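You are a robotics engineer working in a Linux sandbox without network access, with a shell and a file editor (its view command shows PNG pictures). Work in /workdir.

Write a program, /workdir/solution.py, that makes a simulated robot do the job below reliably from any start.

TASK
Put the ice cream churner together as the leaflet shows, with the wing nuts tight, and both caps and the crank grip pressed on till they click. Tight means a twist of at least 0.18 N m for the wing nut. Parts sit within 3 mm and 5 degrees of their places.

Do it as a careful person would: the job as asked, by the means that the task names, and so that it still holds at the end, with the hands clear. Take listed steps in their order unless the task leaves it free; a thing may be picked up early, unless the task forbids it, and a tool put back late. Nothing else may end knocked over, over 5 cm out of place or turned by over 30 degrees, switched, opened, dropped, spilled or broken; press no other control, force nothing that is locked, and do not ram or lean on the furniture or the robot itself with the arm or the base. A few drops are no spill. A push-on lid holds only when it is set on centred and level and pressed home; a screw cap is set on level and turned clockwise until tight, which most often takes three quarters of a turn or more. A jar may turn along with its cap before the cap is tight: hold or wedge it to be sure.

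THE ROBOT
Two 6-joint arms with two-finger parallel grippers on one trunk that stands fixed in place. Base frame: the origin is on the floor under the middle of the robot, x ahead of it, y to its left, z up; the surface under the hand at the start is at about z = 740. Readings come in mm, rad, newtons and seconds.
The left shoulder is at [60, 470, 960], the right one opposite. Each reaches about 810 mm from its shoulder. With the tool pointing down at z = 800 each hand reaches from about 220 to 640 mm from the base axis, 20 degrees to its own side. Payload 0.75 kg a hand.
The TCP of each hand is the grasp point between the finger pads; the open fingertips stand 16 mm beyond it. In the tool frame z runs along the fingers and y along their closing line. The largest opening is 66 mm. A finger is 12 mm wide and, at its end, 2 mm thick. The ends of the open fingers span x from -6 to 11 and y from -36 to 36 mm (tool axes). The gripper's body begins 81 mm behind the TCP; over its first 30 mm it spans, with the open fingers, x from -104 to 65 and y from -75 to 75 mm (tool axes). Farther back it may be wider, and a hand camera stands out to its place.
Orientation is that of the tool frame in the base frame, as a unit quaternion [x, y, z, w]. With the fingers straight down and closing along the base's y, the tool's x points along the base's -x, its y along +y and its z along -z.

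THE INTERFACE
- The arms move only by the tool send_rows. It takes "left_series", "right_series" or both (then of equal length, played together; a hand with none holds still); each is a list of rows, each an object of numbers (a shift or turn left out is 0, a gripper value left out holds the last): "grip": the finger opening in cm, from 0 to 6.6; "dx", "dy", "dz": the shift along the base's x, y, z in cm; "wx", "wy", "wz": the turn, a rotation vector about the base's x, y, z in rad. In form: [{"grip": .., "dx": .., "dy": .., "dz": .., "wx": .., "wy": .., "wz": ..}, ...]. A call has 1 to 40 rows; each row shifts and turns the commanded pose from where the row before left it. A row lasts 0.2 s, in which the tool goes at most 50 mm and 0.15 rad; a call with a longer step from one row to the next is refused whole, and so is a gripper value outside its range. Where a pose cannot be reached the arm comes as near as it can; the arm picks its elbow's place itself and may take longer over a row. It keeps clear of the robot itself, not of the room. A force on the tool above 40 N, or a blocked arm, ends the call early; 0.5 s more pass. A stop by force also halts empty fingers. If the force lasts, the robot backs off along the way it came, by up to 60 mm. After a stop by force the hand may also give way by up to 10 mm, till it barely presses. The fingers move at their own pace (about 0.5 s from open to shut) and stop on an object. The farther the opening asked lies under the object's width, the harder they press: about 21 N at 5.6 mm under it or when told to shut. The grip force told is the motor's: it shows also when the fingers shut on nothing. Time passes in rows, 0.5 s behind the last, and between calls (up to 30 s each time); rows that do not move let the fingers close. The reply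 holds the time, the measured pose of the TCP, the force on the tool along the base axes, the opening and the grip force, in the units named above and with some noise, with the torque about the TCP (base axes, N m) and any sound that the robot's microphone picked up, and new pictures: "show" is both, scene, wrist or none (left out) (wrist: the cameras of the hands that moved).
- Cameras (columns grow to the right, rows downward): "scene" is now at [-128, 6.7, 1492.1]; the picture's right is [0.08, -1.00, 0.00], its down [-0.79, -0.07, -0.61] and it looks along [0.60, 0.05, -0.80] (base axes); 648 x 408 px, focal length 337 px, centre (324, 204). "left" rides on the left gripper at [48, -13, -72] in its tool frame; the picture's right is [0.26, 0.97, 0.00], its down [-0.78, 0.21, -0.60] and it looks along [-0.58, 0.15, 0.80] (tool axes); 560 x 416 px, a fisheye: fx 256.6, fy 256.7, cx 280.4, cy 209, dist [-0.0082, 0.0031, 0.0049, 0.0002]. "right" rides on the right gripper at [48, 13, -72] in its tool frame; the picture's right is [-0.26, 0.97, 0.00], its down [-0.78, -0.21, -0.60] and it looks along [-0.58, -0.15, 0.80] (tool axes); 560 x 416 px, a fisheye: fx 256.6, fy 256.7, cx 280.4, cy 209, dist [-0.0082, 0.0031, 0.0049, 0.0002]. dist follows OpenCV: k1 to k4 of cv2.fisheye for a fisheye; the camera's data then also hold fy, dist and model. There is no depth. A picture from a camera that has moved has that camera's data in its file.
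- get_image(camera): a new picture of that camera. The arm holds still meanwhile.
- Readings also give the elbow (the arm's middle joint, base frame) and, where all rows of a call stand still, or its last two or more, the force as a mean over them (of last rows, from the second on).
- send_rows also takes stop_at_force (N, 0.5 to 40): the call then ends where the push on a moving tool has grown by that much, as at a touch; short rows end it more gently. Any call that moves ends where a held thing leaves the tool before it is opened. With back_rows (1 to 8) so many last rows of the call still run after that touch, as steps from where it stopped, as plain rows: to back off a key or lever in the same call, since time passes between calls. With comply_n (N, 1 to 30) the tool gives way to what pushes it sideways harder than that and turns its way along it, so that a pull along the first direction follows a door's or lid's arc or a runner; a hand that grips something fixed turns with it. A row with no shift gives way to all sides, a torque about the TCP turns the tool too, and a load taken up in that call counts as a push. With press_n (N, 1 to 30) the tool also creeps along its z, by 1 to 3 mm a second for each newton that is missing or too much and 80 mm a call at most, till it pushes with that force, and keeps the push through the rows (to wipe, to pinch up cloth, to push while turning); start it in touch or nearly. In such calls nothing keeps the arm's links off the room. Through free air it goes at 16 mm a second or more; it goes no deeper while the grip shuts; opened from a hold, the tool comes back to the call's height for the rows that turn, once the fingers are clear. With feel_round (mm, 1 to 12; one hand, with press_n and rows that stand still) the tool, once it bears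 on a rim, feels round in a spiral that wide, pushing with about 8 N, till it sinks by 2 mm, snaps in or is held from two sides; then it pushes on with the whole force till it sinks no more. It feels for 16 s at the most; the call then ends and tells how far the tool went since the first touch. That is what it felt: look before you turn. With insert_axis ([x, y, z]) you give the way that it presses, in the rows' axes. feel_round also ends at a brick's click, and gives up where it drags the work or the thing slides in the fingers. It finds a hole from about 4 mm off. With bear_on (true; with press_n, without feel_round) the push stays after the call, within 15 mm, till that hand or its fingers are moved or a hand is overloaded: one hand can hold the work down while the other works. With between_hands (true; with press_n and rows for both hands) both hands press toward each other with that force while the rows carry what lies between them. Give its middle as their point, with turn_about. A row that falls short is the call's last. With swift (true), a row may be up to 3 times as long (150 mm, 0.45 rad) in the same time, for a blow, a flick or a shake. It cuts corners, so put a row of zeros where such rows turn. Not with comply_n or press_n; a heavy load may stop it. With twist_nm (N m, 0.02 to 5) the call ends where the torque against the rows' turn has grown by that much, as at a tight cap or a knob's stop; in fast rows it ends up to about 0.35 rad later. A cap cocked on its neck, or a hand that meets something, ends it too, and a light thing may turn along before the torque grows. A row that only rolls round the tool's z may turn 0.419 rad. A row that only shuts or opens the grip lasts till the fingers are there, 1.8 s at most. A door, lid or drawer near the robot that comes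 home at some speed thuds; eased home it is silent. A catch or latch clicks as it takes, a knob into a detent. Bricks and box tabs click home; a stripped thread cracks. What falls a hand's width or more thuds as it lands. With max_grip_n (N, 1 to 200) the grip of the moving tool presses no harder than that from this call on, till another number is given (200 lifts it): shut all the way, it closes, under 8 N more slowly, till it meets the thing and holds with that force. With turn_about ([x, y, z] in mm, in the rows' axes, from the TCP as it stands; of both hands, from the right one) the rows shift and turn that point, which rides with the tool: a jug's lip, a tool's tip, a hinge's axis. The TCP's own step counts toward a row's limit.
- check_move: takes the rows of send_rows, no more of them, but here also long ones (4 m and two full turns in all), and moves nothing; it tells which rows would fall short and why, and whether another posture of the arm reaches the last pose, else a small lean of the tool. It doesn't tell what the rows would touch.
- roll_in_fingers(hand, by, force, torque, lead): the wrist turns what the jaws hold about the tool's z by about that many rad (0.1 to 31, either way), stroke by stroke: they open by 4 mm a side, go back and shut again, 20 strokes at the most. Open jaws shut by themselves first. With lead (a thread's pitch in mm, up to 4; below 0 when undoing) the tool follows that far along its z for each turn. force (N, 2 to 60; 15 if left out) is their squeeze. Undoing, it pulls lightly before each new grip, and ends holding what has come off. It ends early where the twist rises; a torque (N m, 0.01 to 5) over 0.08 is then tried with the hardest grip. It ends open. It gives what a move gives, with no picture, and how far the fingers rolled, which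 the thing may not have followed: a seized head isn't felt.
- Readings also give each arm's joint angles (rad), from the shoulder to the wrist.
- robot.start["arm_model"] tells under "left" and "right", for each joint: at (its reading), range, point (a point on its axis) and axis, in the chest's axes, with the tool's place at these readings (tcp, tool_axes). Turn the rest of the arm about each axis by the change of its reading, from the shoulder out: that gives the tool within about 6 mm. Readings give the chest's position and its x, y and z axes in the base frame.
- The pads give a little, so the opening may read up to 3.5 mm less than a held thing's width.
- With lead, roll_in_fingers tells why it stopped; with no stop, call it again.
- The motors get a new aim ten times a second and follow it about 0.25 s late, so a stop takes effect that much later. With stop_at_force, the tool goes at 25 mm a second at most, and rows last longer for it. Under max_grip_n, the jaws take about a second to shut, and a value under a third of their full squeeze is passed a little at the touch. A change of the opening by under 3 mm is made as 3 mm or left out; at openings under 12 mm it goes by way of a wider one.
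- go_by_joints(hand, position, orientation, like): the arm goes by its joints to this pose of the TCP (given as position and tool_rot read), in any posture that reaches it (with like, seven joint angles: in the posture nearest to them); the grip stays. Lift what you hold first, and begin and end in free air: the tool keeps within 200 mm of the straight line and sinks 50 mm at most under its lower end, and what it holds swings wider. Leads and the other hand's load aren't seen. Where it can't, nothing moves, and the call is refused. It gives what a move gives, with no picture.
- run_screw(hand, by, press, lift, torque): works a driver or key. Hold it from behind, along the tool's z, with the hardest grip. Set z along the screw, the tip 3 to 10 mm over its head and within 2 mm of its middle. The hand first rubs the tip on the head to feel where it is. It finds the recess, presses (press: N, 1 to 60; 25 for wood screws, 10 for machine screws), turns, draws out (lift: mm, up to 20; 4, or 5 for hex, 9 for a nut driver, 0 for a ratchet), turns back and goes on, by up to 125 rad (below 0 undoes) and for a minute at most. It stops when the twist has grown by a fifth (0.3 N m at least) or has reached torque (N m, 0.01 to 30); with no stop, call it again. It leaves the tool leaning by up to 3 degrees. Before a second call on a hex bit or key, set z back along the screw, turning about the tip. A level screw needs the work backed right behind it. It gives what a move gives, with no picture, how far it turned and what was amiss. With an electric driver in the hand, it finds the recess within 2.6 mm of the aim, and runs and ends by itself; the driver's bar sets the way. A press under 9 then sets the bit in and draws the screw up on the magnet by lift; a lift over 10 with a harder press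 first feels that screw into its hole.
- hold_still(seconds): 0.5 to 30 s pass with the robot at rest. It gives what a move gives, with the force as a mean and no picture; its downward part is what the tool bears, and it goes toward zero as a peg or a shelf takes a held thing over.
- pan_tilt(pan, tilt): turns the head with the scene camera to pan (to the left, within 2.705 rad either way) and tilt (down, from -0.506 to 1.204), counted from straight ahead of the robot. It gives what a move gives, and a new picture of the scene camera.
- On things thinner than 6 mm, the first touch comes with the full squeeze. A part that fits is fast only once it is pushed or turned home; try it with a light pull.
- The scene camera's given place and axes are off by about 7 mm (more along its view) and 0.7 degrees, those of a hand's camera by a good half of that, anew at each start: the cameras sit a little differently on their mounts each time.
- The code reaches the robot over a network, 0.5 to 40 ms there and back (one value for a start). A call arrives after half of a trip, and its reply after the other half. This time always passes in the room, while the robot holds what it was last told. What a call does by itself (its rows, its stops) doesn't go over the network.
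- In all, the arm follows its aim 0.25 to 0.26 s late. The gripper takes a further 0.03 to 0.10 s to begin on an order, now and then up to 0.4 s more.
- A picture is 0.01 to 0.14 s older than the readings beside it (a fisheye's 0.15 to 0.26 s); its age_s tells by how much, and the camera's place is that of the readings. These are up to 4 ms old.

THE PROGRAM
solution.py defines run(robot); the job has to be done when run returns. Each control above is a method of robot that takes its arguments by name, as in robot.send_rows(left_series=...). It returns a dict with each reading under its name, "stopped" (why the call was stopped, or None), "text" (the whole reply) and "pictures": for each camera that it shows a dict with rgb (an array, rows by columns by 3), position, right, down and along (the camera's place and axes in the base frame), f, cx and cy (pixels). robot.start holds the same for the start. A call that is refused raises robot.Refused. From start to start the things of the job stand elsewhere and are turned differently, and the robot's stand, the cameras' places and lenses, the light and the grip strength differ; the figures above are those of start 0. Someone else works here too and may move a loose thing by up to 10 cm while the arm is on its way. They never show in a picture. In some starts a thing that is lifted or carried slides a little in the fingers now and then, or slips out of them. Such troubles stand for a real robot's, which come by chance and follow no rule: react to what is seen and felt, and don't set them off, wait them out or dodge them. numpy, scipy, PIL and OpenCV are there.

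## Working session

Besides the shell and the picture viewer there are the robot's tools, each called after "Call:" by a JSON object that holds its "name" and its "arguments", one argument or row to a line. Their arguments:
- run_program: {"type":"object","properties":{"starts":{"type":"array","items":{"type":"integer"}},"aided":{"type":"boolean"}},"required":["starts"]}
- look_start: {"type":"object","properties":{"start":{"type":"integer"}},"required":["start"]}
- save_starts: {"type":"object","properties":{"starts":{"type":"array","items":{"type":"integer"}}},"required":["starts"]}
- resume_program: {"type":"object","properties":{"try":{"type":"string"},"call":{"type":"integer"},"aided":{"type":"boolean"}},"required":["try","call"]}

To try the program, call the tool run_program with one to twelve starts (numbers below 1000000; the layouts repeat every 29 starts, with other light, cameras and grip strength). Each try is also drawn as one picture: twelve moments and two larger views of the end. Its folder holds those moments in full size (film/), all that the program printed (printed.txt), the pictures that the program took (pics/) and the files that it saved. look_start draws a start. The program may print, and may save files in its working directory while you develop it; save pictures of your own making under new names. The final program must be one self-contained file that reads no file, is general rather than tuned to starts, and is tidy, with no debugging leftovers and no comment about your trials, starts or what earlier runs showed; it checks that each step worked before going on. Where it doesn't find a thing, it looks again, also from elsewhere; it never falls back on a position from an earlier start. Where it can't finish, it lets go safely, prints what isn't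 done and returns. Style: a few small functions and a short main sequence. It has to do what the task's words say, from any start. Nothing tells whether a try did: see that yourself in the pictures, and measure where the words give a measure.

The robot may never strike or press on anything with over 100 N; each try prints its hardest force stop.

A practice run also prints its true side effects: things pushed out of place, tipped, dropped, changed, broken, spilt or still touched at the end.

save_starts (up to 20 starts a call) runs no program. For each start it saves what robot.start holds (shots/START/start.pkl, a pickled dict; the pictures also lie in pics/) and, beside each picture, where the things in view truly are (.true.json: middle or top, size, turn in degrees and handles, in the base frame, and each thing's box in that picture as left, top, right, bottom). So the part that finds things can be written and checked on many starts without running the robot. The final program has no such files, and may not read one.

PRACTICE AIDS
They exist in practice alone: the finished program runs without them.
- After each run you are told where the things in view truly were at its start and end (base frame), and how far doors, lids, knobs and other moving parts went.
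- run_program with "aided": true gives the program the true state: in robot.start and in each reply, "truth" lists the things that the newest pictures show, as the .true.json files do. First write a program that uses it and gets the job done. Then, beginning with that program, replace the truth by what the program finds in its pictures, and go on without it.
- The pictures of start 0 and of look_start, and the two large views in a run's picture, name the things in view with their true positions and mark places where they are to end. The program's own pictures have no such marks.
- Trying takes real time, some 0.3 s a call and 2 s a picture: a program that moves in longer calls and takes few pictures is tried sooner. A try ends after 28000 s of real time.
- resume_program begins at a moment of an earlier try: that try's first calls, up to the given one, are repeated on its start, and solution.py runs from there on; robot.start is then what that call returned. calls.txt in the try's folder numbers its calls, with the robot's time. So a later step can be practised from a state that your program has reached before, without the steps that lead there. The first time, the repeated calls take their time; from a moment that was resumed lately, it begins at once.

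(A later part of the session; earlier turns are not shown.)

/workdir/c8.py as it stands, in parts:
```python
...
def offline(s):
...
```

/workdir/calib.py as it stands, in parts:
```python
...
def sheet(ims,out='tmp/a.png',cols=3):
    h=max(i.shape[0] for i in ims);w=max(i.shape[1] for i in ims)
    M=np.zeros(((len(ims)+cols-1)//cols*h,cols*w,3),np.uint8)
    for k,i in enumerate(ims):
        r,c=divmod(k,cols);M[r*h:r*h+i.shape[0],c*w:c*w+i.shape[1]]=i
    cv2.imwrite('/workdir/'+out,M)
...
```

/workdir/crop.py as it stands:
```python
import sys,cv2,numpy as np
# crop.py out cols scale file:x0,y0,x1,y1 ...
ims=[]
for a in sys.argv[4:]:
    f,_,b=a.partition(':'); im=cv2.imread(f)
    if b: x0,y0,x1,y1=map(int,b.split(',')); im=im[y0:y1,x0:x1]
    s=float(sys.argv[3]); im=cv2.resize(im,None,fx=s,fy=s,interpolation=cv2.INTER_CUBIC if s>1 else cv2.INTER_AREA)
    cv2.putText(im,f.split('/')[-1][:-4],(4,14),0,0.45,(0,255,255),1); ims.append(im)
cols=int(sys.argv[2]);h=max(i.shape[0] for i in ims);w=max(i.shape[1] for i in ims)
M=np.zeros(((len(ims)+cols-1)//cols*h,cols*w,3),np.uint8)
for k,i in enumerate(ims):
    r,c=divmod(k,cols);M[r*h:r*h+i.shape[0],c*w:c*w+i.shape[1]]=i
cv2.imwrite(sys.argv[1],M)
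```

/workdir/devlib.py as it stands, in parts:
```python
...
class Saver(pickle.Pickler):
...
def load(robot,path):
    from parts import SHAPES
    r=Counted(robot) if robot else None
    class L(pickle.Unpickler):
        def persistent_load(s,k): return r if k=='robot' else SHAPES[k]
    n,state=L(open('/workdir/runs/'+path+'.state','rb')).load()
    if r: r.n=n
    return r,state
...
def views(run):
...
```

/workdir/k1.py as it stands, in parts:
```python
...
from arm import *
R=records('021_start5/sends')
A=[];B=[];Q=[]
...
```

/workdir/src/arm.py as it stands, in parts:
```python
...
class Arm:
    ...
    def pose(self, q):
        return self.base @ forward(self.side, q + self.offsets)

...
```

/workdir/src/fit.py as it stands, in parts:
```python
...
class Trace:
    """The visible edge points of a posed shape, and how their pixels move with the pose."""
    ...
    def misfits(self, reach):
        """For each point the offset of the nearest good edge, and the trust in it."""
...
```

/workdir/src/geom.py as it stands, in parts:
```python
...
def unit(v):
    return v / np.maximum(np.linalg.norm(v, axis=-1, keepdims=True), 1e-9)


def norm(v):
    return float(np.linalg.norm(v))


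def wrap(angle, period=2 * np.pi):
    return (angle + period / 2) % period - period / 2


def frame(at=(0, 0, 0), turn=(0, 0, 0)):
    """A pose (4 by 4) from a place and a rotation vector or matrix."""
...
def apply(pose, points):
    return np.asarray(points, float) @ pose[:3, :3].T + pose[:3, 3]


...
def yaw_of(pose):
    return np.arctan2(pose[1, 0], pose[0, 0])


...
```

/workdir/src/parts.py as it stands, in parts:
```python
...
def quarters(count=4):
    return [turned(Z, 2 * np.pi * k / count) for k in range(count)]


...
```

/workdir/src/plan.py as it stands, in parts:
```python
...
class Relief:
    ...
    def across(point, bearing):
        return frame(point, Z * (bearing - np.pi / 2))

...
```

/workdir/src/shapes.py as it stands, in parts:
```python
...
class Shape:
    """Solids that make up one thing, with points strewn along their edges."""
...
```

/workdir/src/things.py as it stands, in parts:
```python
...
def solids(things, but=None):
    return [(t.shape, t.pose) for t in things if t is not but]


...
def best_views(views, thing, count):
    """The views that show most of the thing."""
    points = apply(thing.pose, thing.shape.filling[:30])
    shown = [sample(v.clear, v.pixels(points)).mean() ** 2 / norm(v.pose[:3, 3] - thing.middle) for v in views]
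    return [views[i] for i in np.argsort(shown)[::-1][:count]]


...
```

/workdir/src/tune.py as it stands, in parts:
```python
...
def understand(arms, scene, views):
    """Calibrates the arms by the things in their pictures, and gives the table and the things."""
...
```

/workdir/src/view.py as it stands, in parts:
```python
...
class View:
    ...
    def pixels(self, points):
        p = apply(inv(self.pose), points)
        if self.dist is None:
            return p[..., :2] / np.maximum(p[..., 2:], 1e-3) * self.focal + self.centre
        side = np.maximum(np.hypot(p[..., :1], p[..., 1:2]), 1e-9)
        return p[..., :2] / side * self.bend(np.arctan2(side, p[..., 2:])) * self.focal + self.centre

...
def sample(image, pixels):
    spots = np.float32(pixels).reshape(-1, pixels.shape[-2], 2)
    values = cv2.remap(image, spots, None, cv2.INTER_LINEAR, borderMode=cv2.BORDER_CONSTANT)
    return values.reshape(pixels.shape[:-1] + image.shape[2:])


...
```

Call:
{"name": "resume_program", "arguments": {
  "try": "024_start5",
  "call": 346
}}

```text
start 5: the program ran to its end; ended at 909 s after 78 calls; force stops 0; side effects: ch tub is still touched; picture: runs/025_start5/film.png
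truly, at the start (base frame, mm): churn tub middle [325.0, 117.0, 823.0], turned -166.0 degrees; cold pack middle [513.0, 512.0, 789.0], turned -180.0 degrees; cold pack middle [361.0, 560.0, 789.0], turned -32.0 degrees; cold pack middle [556.0, 394.0, 789.0], turned 128.0 degrees; cold pack middle [467.0, 275.0, 789.0], turned 129.0 degrees; churn can middle [395.0, 439.0, 797.0], turned 8.0 degrees; churn dasher middle [246.0, 289.0, 826.0], turned 177.0 degrees; churn lid middle [240.0, 470.0, 753.0], turned -116.0 degrees; churn bridge middle [472.0, -157.0, 773.0], turned -83.0 degrees; small gear middle [521.0, 47.0, 750.0], turned 56.0 degrees; large gear middle [345.0, -238.0, 754.0], turned -1.0 degrees; wing nut middle [265.0, -362.0, 746.0], turned 109.0 degrees; wing nut middle [290.0, -91.0, 746.0], turned 53.0 degrees; white shaft cap middle [411.0, -12.0, 748.0], turned -27.0 degrees; black axle cap middle [371.0, -340.0, 748.0], turned 75.0 degrees; wooden crank grip middle [304.0, -150.0, 749.0], turned -178.0 degrees
truly, at the end (base frame, mm): churn tub middle [251.0, -71.0, 823.0], turned 119.0 degrees; cold pack middle [300.0, -85.0, 801.0], turned -16.0 degrees; cold pack middle [235.0, -121.0, 801.0], turned -106.0 degrees; cold pack middle [201.0, -59.0, 801.0], turned 165.0 degrees; cold pack middle [265.0, -21.0, 801.0], turned 75.0 degrees; churn can middle [251.0, -71.0, 809.0], turned 43.0 degrees; churn dasher middle [251.0, -72.0, 842.0], turned -151.0 degrees; churn lid middle [250.0, -72.0, 874.0], turned -19.0 degrees; churn bridge middle [229.0, -85.0, 908.0], turned -61.0 degrees; small gear middle [521.0, 47.0, 750.0], turned 56.0 degrees; large gear middle [345.0, -238.0, 754.0], turned -1.0 degrees; wing nut middle [265.0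, -362.0, 746.0], turned 109.0 degrees; wing nut middle [207.0, 7.0, 907.0], turned -28.0 degrees; white shaft cap middle [411.0, -12.0, 748.0], turned -27.0 degrees; black axle cap middle [371.0, -340.0, 748.0], turned 75.0 degrees; wooden rest middle [501.0, -121.0, 747.0], turned -119.0 degrees
first [0.95 0.01 4.96] lag 11 q6 2.51 0.1 32.6 None []
back [ 0.32 -0.38 -1.09] lag -16 q6 -2.18 -0.07 45.6 None []
roll [ 0.85  0.13 -1.26] lag 11 q6 0.94 0.08 13.3 None []
roll [ 1.24 -0.22 -0.99] lag 14 q6 0.93 0.1 12.9 None []
roll [ 0.9  -0.62 -0.85] lag 12 q6 0.93 0.09 12.9 None []
roll [ 0.92 -0.59 -0.45] lag 14 q6 0.93 0.15 12.6 None []
roll [ 0.62 -0.38 -0.23] lag 14 q6 0.93 0.12 12.6 None []
roll [ 1.21 -0.48 -0.36] lag 11 q6 0.94 0.08 12.2 None []
roll [ 0.12 -0.7  -0.44] lag 3 q6 0.94 0.1 12.2 None []
roll [ 0.64 -0.39 -0.46] lag 13 q6 0.93 0.1 11.9 None []
saved near call 383
  slow [ 0.23 -0.57 -0.19] lag 5 q6 -1.81 0.08 11.9 None []
  slow [ 0.24 -0.46 -0.2 ] lag 6 q6 -1.42 0.06 11.9 None []
  slow [ 0.23 -0.46 -0.21] lag 6 q6 -1.02 0.11 11.9 None []
  slow [ 0.32 -0.4  -0.32] lag 9 q6 -0.63 0.07 11.9 None []
  slow [ 0.33 -0.37 -0.33] lag 7 q6 -0.24 0.02 11.9 None []
  slow [ 0.43 -0.39 -0.34] lag 5 q6 0.16 0.11 11.9 None []
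  slow [ 0.41 -0.52 -0.35] lag 8 q6 0.55 0.11 11.9 None []
  slow [ 0.41 -0.61 -0.44] lag 7 q6 0.94 0.08 11.9 None []
  slow [-0.27 -0.58  0.29] lag 4 q6 -1.81 0.08 11.6 None []
  slow [-0.19 -0.35  0.31] lag 5 q6 -1.42 0.14 11.6 None []
  slow [-0.08 -0.07  0.22] lag 11 q6 -1.03 0.08 11.6 None []
  slow [0.13 0.01 0.19] lag 7 q6 -0.63 0.07 11.6 None []
  slow [0.44 0.12 0.09] lag 7 q6 -0.24 0.12 11.6 None []
  slow [ 0.46 -0.25  0.19] lag 10 q6 0.15 0.14 11.6 None []
  slow [ 0.75 -0.45  0.08] lag 8 q6 0.55 0.07 11.6 None []
  slow [ 0.93 -0.66  0.07] lag 11 q6 0.94 0.08 11.6 None []
  slow [-0.01 -0.77  0.22] lag 7 q6 -1.81 0.1 11.6 None []
  slow [ 0.12 -0.66  0.12] lag 7 q6 -1.42 0.07 11.6 None []
  slow [ 0.12 -0.48  0.11] lag 9 q6 -1.03 0.12 11.6 None []
  slow [ 0.62 -0.4   0.38] lag 6 q6 -0.63 0.1 11.6 None []
  slow [ 0.73 -0.39  0.28] lag 4 q6 -0.24 0.16 11.6 None []
  slow [ 0.92 -0.09  0.48] lag 18 q6 0.14 0.38 11.6 None []
  slow [1.86 0.13 0.26] lag 21 q6 0.53 0.61 12.6 None []
  slow [1.38 1.11 0.56] lag 24 q6 0.92 0.67 12.2 None []
  slow [ 2.33 -0.34  0.8 ] lag 21 q6 -1.82 0.51 12.2 None []
  slow [ 7.61 -1.32  0.72] lag 21 q6 -1.43 0.57 11.9 None []
  slow [11.51 -2.48  0.76] lag 30 q6 -1.05 0.78 12.2 None []
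  slow [19.32 -3.94  0.93] lag 45 q6 -0.67 1.08 12.6 None []
```

```bash
cd /workdir
Q=runs/008_start5/pics; python3 crop.py tmp/a.png 5 0.55 $(ls $Q/*right.png | sed -n 2,26p)
```

```text
(no output)
```

View /workdir/tmp/a.png

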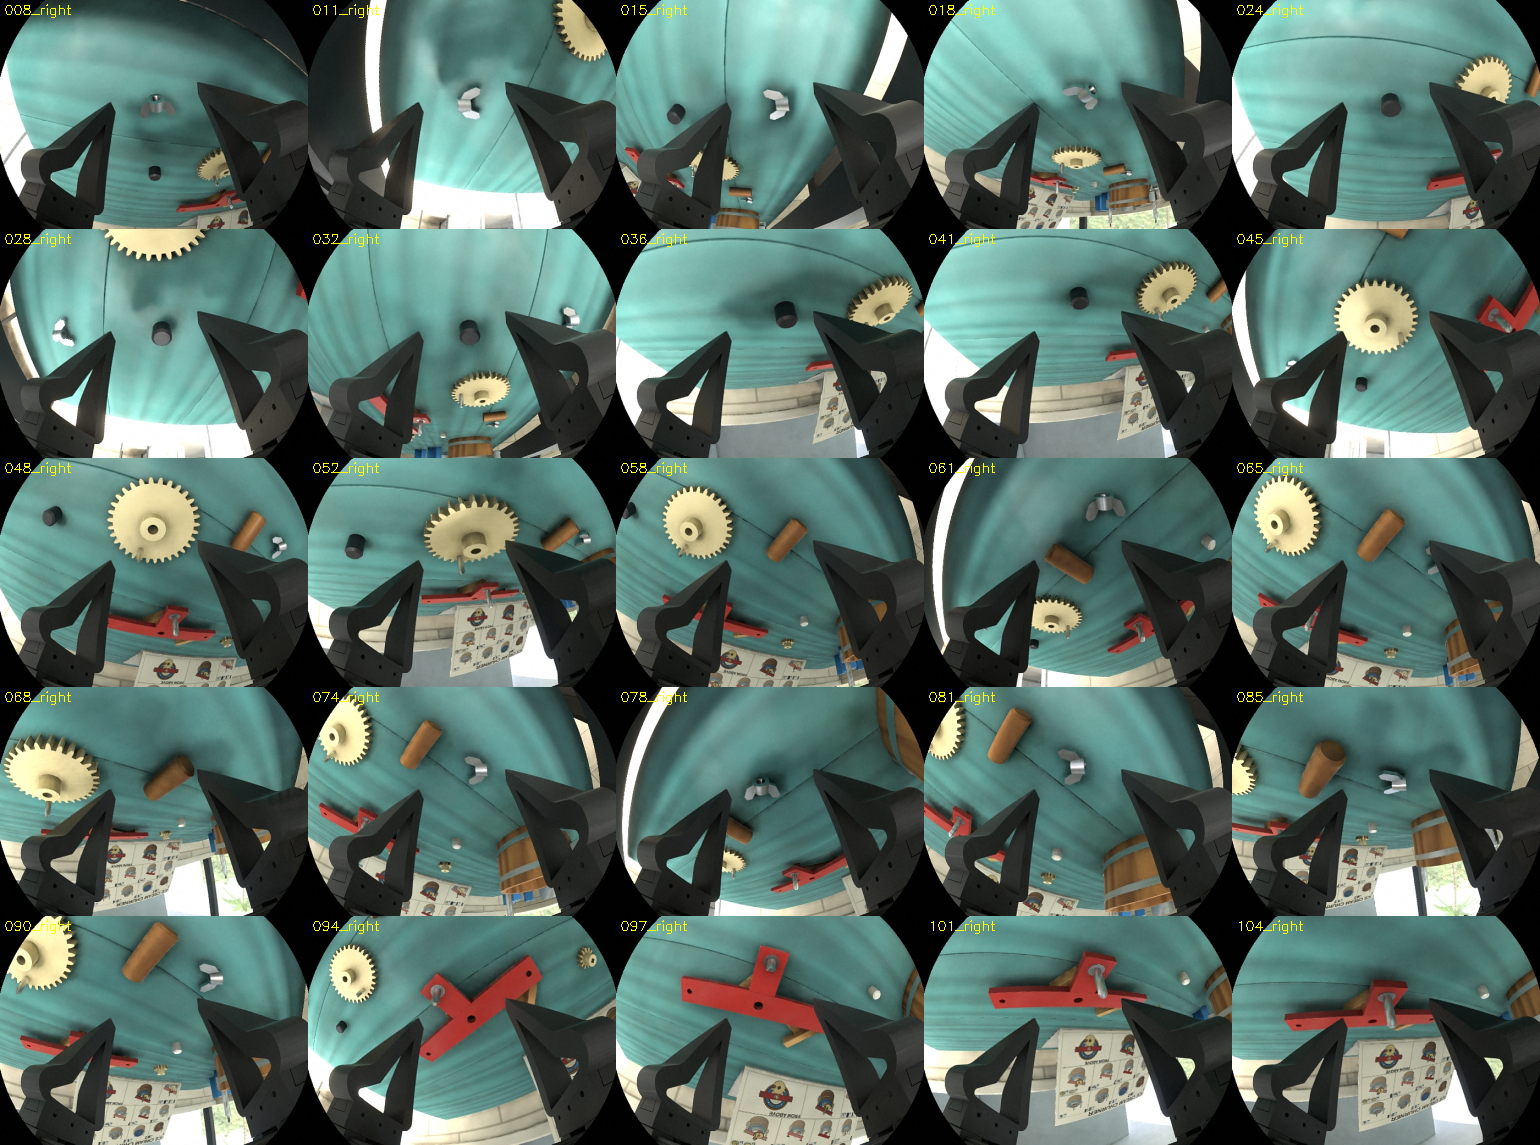

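```bash
cd /workdir && cat c8.py c3.py | head -70; ls runs/015_start0 tmp/w0.pkl; cat > g1.py <<'E'
from devlib import *
from calib import draw,sheet
from job import *
ims=[]
for run in ('021_start5','023_start5'):
  for n,v in views(run).items():
    p=[p for k,p in v.things if k=='grip'][0]; c=v.pixels(apply(p,(0,0,22)))
    if 20<c[0]<540 and 20<c[1]<396 and v.clear[int(c[1]),int(c[0])]:
        r=40*256/norm(p[:3,3]-v.pose[:3,3]); s=200/(2*r); lo=c-r
        im=cv2.warpAffine(v.rgb[...,::-1].copy(),np.array([[s,0,-lo[0]*s],[0,s,-lo[1]*s]]),(200,200),flags=cv2.INTER_CUBIC)
        d=unit(v.pose[:3,3]-p[:3,3]); cv2.putText(im,'%d %.2f'%(n,d[0]),(4,14),0,0.5,(0,255,255),1); ims.append(im)
sheet(ims,cols=7)
E
python3 g1.py
```

```text
from c4 import *
from tune import *
import surv
def offline(s):
    arms={}
    for side in SIDES:
        a=arms[side]=Arm.__new__(Arm); a.side=side; a.mount=camera_mount(side); a.correct(np.zeros(12))
    V=[]
    for side,q,op,pic in surv.survey(s):
        v=View(pic)
        if side!='scene': mask_fingers(v,camera_mount(side),op); v.arm,v.q=arms[side],q
        V.append(v)
    return list(arms.values()),V
if __name__=='__main__':
  for s in map(int,sys.argv[1:]):
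    t0=time.time(); arms,V=offline(s); table,things=understand(arms,V[0],V[1:]); T=[Thing(k,p) for k,p in truth(s)]
    a=np.array([f.middle[:2] for f in things]); b=np.array([min((t for t in T if t.kind==f.kind),key=lambda t:norm(t.middle-f.middle)).middle[:2] for f in things])
    ok=np.linalg.norm(a-b,axis=1)<15; c=b[ok].mean(0); za=(a-c)@[1,1j]; zb=(b-c)@[1,1j]; sh=(za-zb)[ok].mean(); k=((za-sh)*zb.conj())[ok].sum()/(abs(zb[ok])**2).sum()
    print(s,len(things),'shift %.1f %.1f scale %.4f rot %.2f'%(sh.real,sh.imag,abs(k),np.angle(k)*57.3),'res',np.round(abs(za-sh-k*zb),1),'%.0fs'%(time.time()-t0))
    print('    nuts',[(round(lean_of(t.pose)*57.3),round(np.arcsin(t.pose[2,0])*57.3),round(apply(t.pose,t.shape.points)[:,2].min()-740,1)) for t in things if t.kind in('nut','bridge')])
    import devlib; devlib.Saver(open(f'tmp/w{s}.pkl','wb')).dump((arms,table,things))
    for arm in arms:
        r=np.array([gap(v.pose,arm.pose(v.q)@arm.mount) for v in V if v.arm is arm])*DEG
        print('   ',arm.offsets*57.3,arm.errors[6:]*DEG,'m',gap(camera_mount(arm.side),arm.mount)*DEG,'r %.2f %.2f'%(np.sqrt((r[:,:3]**2).mean()),np.sqrt((r[:,3:]**2).mean())))
from c1 import *
from things import *
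import time
C=pickle.load(open('tmp/cams.pkl','rb'))
def views_of(s):
    V=[]
    for (side,q,op,pic),(pose,sc) in zip(survey(s),C[s]):
        v=View(pic,pose)
        if side!='scene': mask_fingers(v,camera_mount(side),op)
        V.append(v)
    return V
if __name__=='__main__':
  for s in map(int,sys.argv[2:]):
    V=views_of(s); T=[Thing(k,p) for k,p in truth(s)]
    if sys.argv[1]=='scene': V=V[:1]
    known=[]; t0=time.time(); line=[]
    for kind in KINDS:
        G=guesses(V,kind,known,np.random.default_rng(0)); mine=[t for t in T if t.kind==kind]; n=KINDS[kind][0]
        d=[min(norm((Thing(kind,p).middle-t.middle)[:2]) for t in mine) for m,p in G]
        line.append(kind+' '+' '.join('%d/%d'%(m*100,e) for (m,p),e in list(zip(G,d))[:n+1]))
        known+=mine
    print(s,'|'.join(line),'%.0fs'%(time.time()-t0))
tmp/w0.pkl

runs/015_start0:
calls.txt
film
film.png
log.pkl
pics
printed.txt
solution.py
```

View /workdir/tmp/a.png

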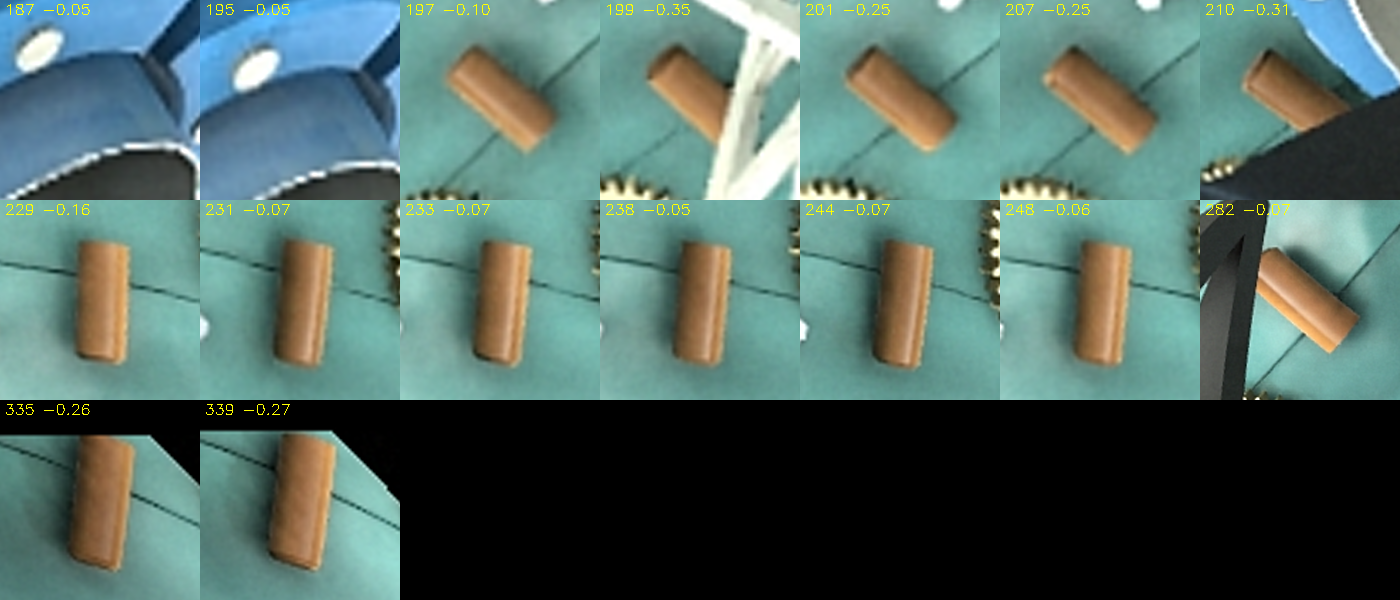

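```bash
cd /workdir && cat > c11.py <<'E'
# cache calibrated survey views + things for offline work
from c8 import *
import devlib
for s in map(int,sys.argv[1:]):
    arms,V=offline(s); table,things=understand(arms,V[0],V[1:])
    devlib.Saver(open(f'tmp/w{s}.pkl','wb')).dump((arms,table,things,[v.pose for v in V])); print(s,len(things),flush=True)
E
cat >> devlib.py <<'E'
def world(s):
    """calibrated survey of run 015: arms, table, things, views"""
    from c8 import offline
    from parts import SHAPES
    class L(pickle.Unpickler):
        def persistent_load(s,k): return SHAPES[k]
    arms,table,things,poses=L(open(f'/workdir/tmp/w{s}.pkl','rb')).load()
    _,V=offline(s)
    for v,p in zip(V,poses): v.pose=p
    return arms,table,things,V
E
export OMP_NUM_THREADS=1 OPENBLAS_NUM_THREADS=1; (python3 c11.py 0 1 2 3 4 6 & python3 c11.py 7 8 9 10 11 13; wait)
cat > g1.py <<'E'
from devlib import *
from calib import draw,sheet
from job import *
ims=[]
for s in (0,1,2,3,4,6,7,8,9,10,11,13):
    arms,table,things,V=world(s); p=[t.pose for t in things if t.kind=='grip'][0]
    for z,sg in((0,-1),(45,1)):
        e=apply(p,(0,0,z)); ok=[v for v in V if sample(v.clear,v.pixels(e[None]))[0]>0]
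        q=lambda v:sg*unit(v.pose[:3,3]-e)@p[:3,2]/norm(v.pose[:3,3]-e)
        v=max(ok,key=q); c=v.pixels(apply(p,(0,0,22)))
        r=35*v.focal[0]/norm(p[:3,3]-v.pose[:3,3]); k=200/(2*r); lo=c-r
        im=cv2.warpAffine(v.rgb[...,::-1].copy(),np.array([[k,0,-lo[0]*k],[0,k,-lo[1]*k]]),(200,200),flags=cv2.INTER_CUBIC)
        cv2.putText(im,'%d z%d %.2f %d'%(s,z,q(v)*norm(v.pose[:3,3]-e),norm(v.pose[:3,3]-e)),(4,14),0,0.5,(0,255,255),1); ims.append(im)
sheet(ims,cols=6)
E
python3 g1.py
```

```text
0 17
7 16
1 17
8 17
2 16
9 17
3 17
10 17
4 17
11 17
6 16
13 16
```

View /workdir/tmp/a.png

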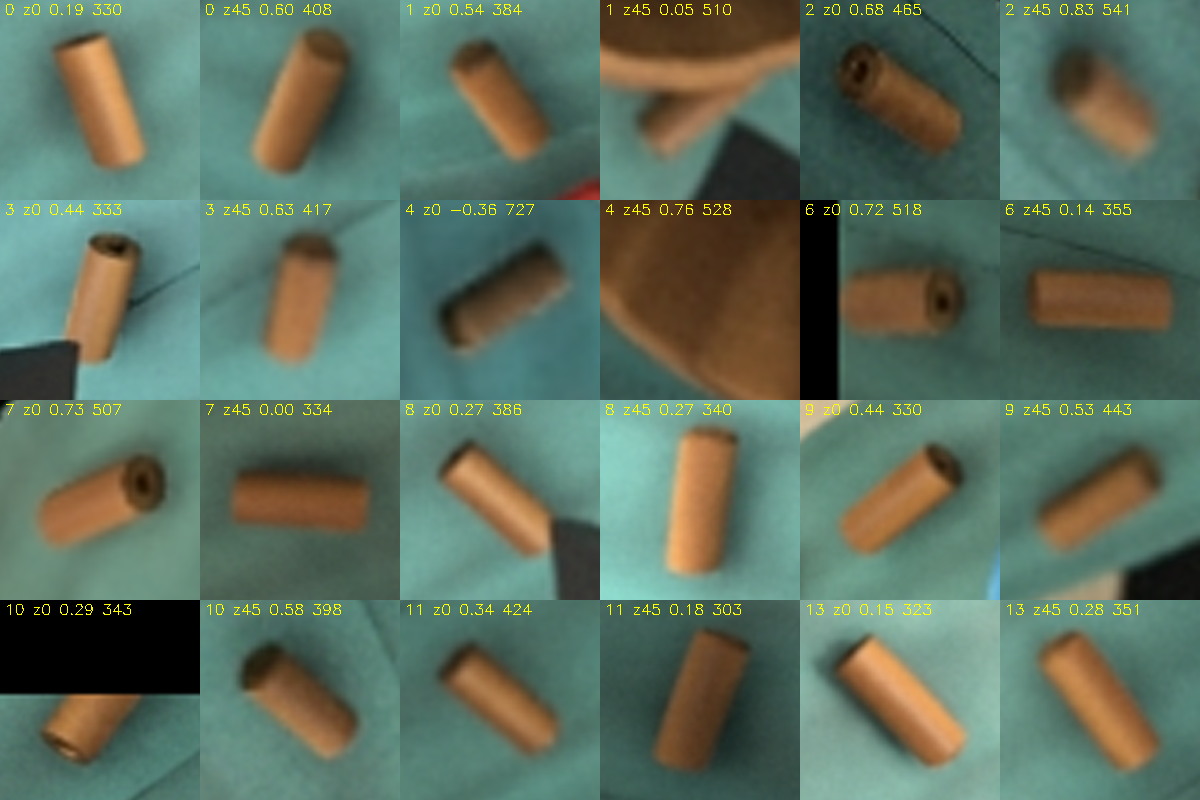

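```bash
cd /workdir && cat c1.py | head -40; cat > g2.py <<'E'
from devlib import *
from calib import draw,sheet
from job import *
import json
LIKE={'large gear':quarters(32),'small gear':quarters(12)[:3],'grip':[np.eye(4),frame(Z*45,X*np.pi)]}
def merit(views,shape,pose,others):
    tot=0
    for v in views:
        t=Trace(v,shape,pose,others,2000)
        if len(t.index)>3:
            L=across(v,apply(pose,t.local),t.pieces@pose[:3,:3].T)[2]
            tot+=(t.misfits(1.2)[1]-0.2)@L
    return tot
MARK={'large gear':Shape(SHAPES['large gear'].solids[-1],spacing=.7),'small gear':Shape(SHAPES['small gear'].solids[-1],spacing=.3),'grip':SHAPES['grip']}
for s in (0,1,2,3,4,6,7,8,9,10,11,13):
    arms,table,things,V=world(s)
    T={t['name']:t for f in ('scene','left','right') for t in json.load(open(f'shots/{s}/pics/000_{f}.true.json'))['things']}
    line=[]
    for kind,name in (('large gear','large gear'),('small gear','small gear'),('grip','wooden crank grip')):
        t=[t for t in things if t.kind==kind][0]; W=best_views(V,t,6)
        own=[(Shape(*t.shape.solids[:2]),t.pose)] if kind=='large gear' else []
        m=np.array([merit(W,MARK[kind],t.pose@k,own+solids(things,t)) for k in LIKE[kind]]); p=t.pose@LIKE[kind][m.argmax()]; o=np.sort(m)[::-1]
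        y=yaw_of(p) if kind!='grip' else np.arctan2(p[1,2],p[0,2])
        e=wrap(y-np.radians(T[name]['yaw']),np.pi/2 if kind=='small gear' else 2*np.pi)*57.3 if name in T else np.nan
        line.append('%s err %.0f (%.0f %.0f)'%(kind,e,o[0],o[1]))
    print(s,' | '.join(line))
E
python3 g2.py
```

```text
from surv import *
from t4 import Scene
import collections
def truth(s):
    T=[true_pose(t) for t in layout(s)]; T=[(k,p) for k,p in T if p is not None]
    for k,p in T:
        if k not in('bridge','nut','grip'): p[2,3]=740
    return T
if __name__=='__main__':
  out={}
  for s in (0,1,2,3,4,6,7,8,9,10,11,13):
    T=truth(s); S=Scene([t for t in T if t[0] not in('dasher','nut','grip')]); L=survey(s); err={'left':[],'right':[],'scene':[]}; P=[]
    for side,q,op,pic in L:
        v=View(pic)
        if side!='scene': mask_fingers(v,camera_mount(side),op)
        e=np.median(err[side],0) if len(err[side])>2 else np.zeros(6)
        G=v.pose@inv(nudged(v.pose,e))
        f=Fit(v,S,G,camera_spread(v,G,8,.05 if side!='scene' else .015))
        true=inv(f.pose)@v.pose; g=gap(v.pose,true)
        if f.score>.4: err[side].append(g)
        P.append((true,f.score))
    print(s,len(T),np.array([p[1] for p in P])); out[s]=P
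  pickle.dump(out,open('tmp/cams.pkl','wb'))
0 large gear err -0 (48 4) | small gear err -1 (23 13) | grip err -1 (245 203)
1 large gear err 0 (56 -0) | small gear err -0 (33 14) | grip err 179 (181 130)
2 large gear err 0 (70 -1) | small gear err 1 (58 40) | grip err 1 (295 181)
3 large gear err 0 (51 3) | small gear err 2 (20 15) | grip err 0 (244 188)
4 large gear err 0 (24 3) | small gear err 1 (35 20) | grip err 1 (108 56)
6 large gear err -0 (59 10) | small gear err -0 (49 30) | grip err -1 (122 121)
7 large gear err 0 (48 -1) | small gear err -1 (31 29) | grip err -0 (167 138)
8 large gear err -0 (45 3) | small gear err 0 (32 17) | grip err -0 (252 204)
9 large gear err 0 (37 0) | small gear err 1 (30 25) | grip err -0 (193 144)
10 large gear err 0 (50 8) | small gear err 1 (61 37) | grip err 0 (200 148)
11 large gear err 1 (59 -8) | small gear err 0 (34 23) | grip err 0 (275 217)
13 large gear err -0 (43 -11) | small gear err -0 (37 20) | grip err -0 (240 195)
```

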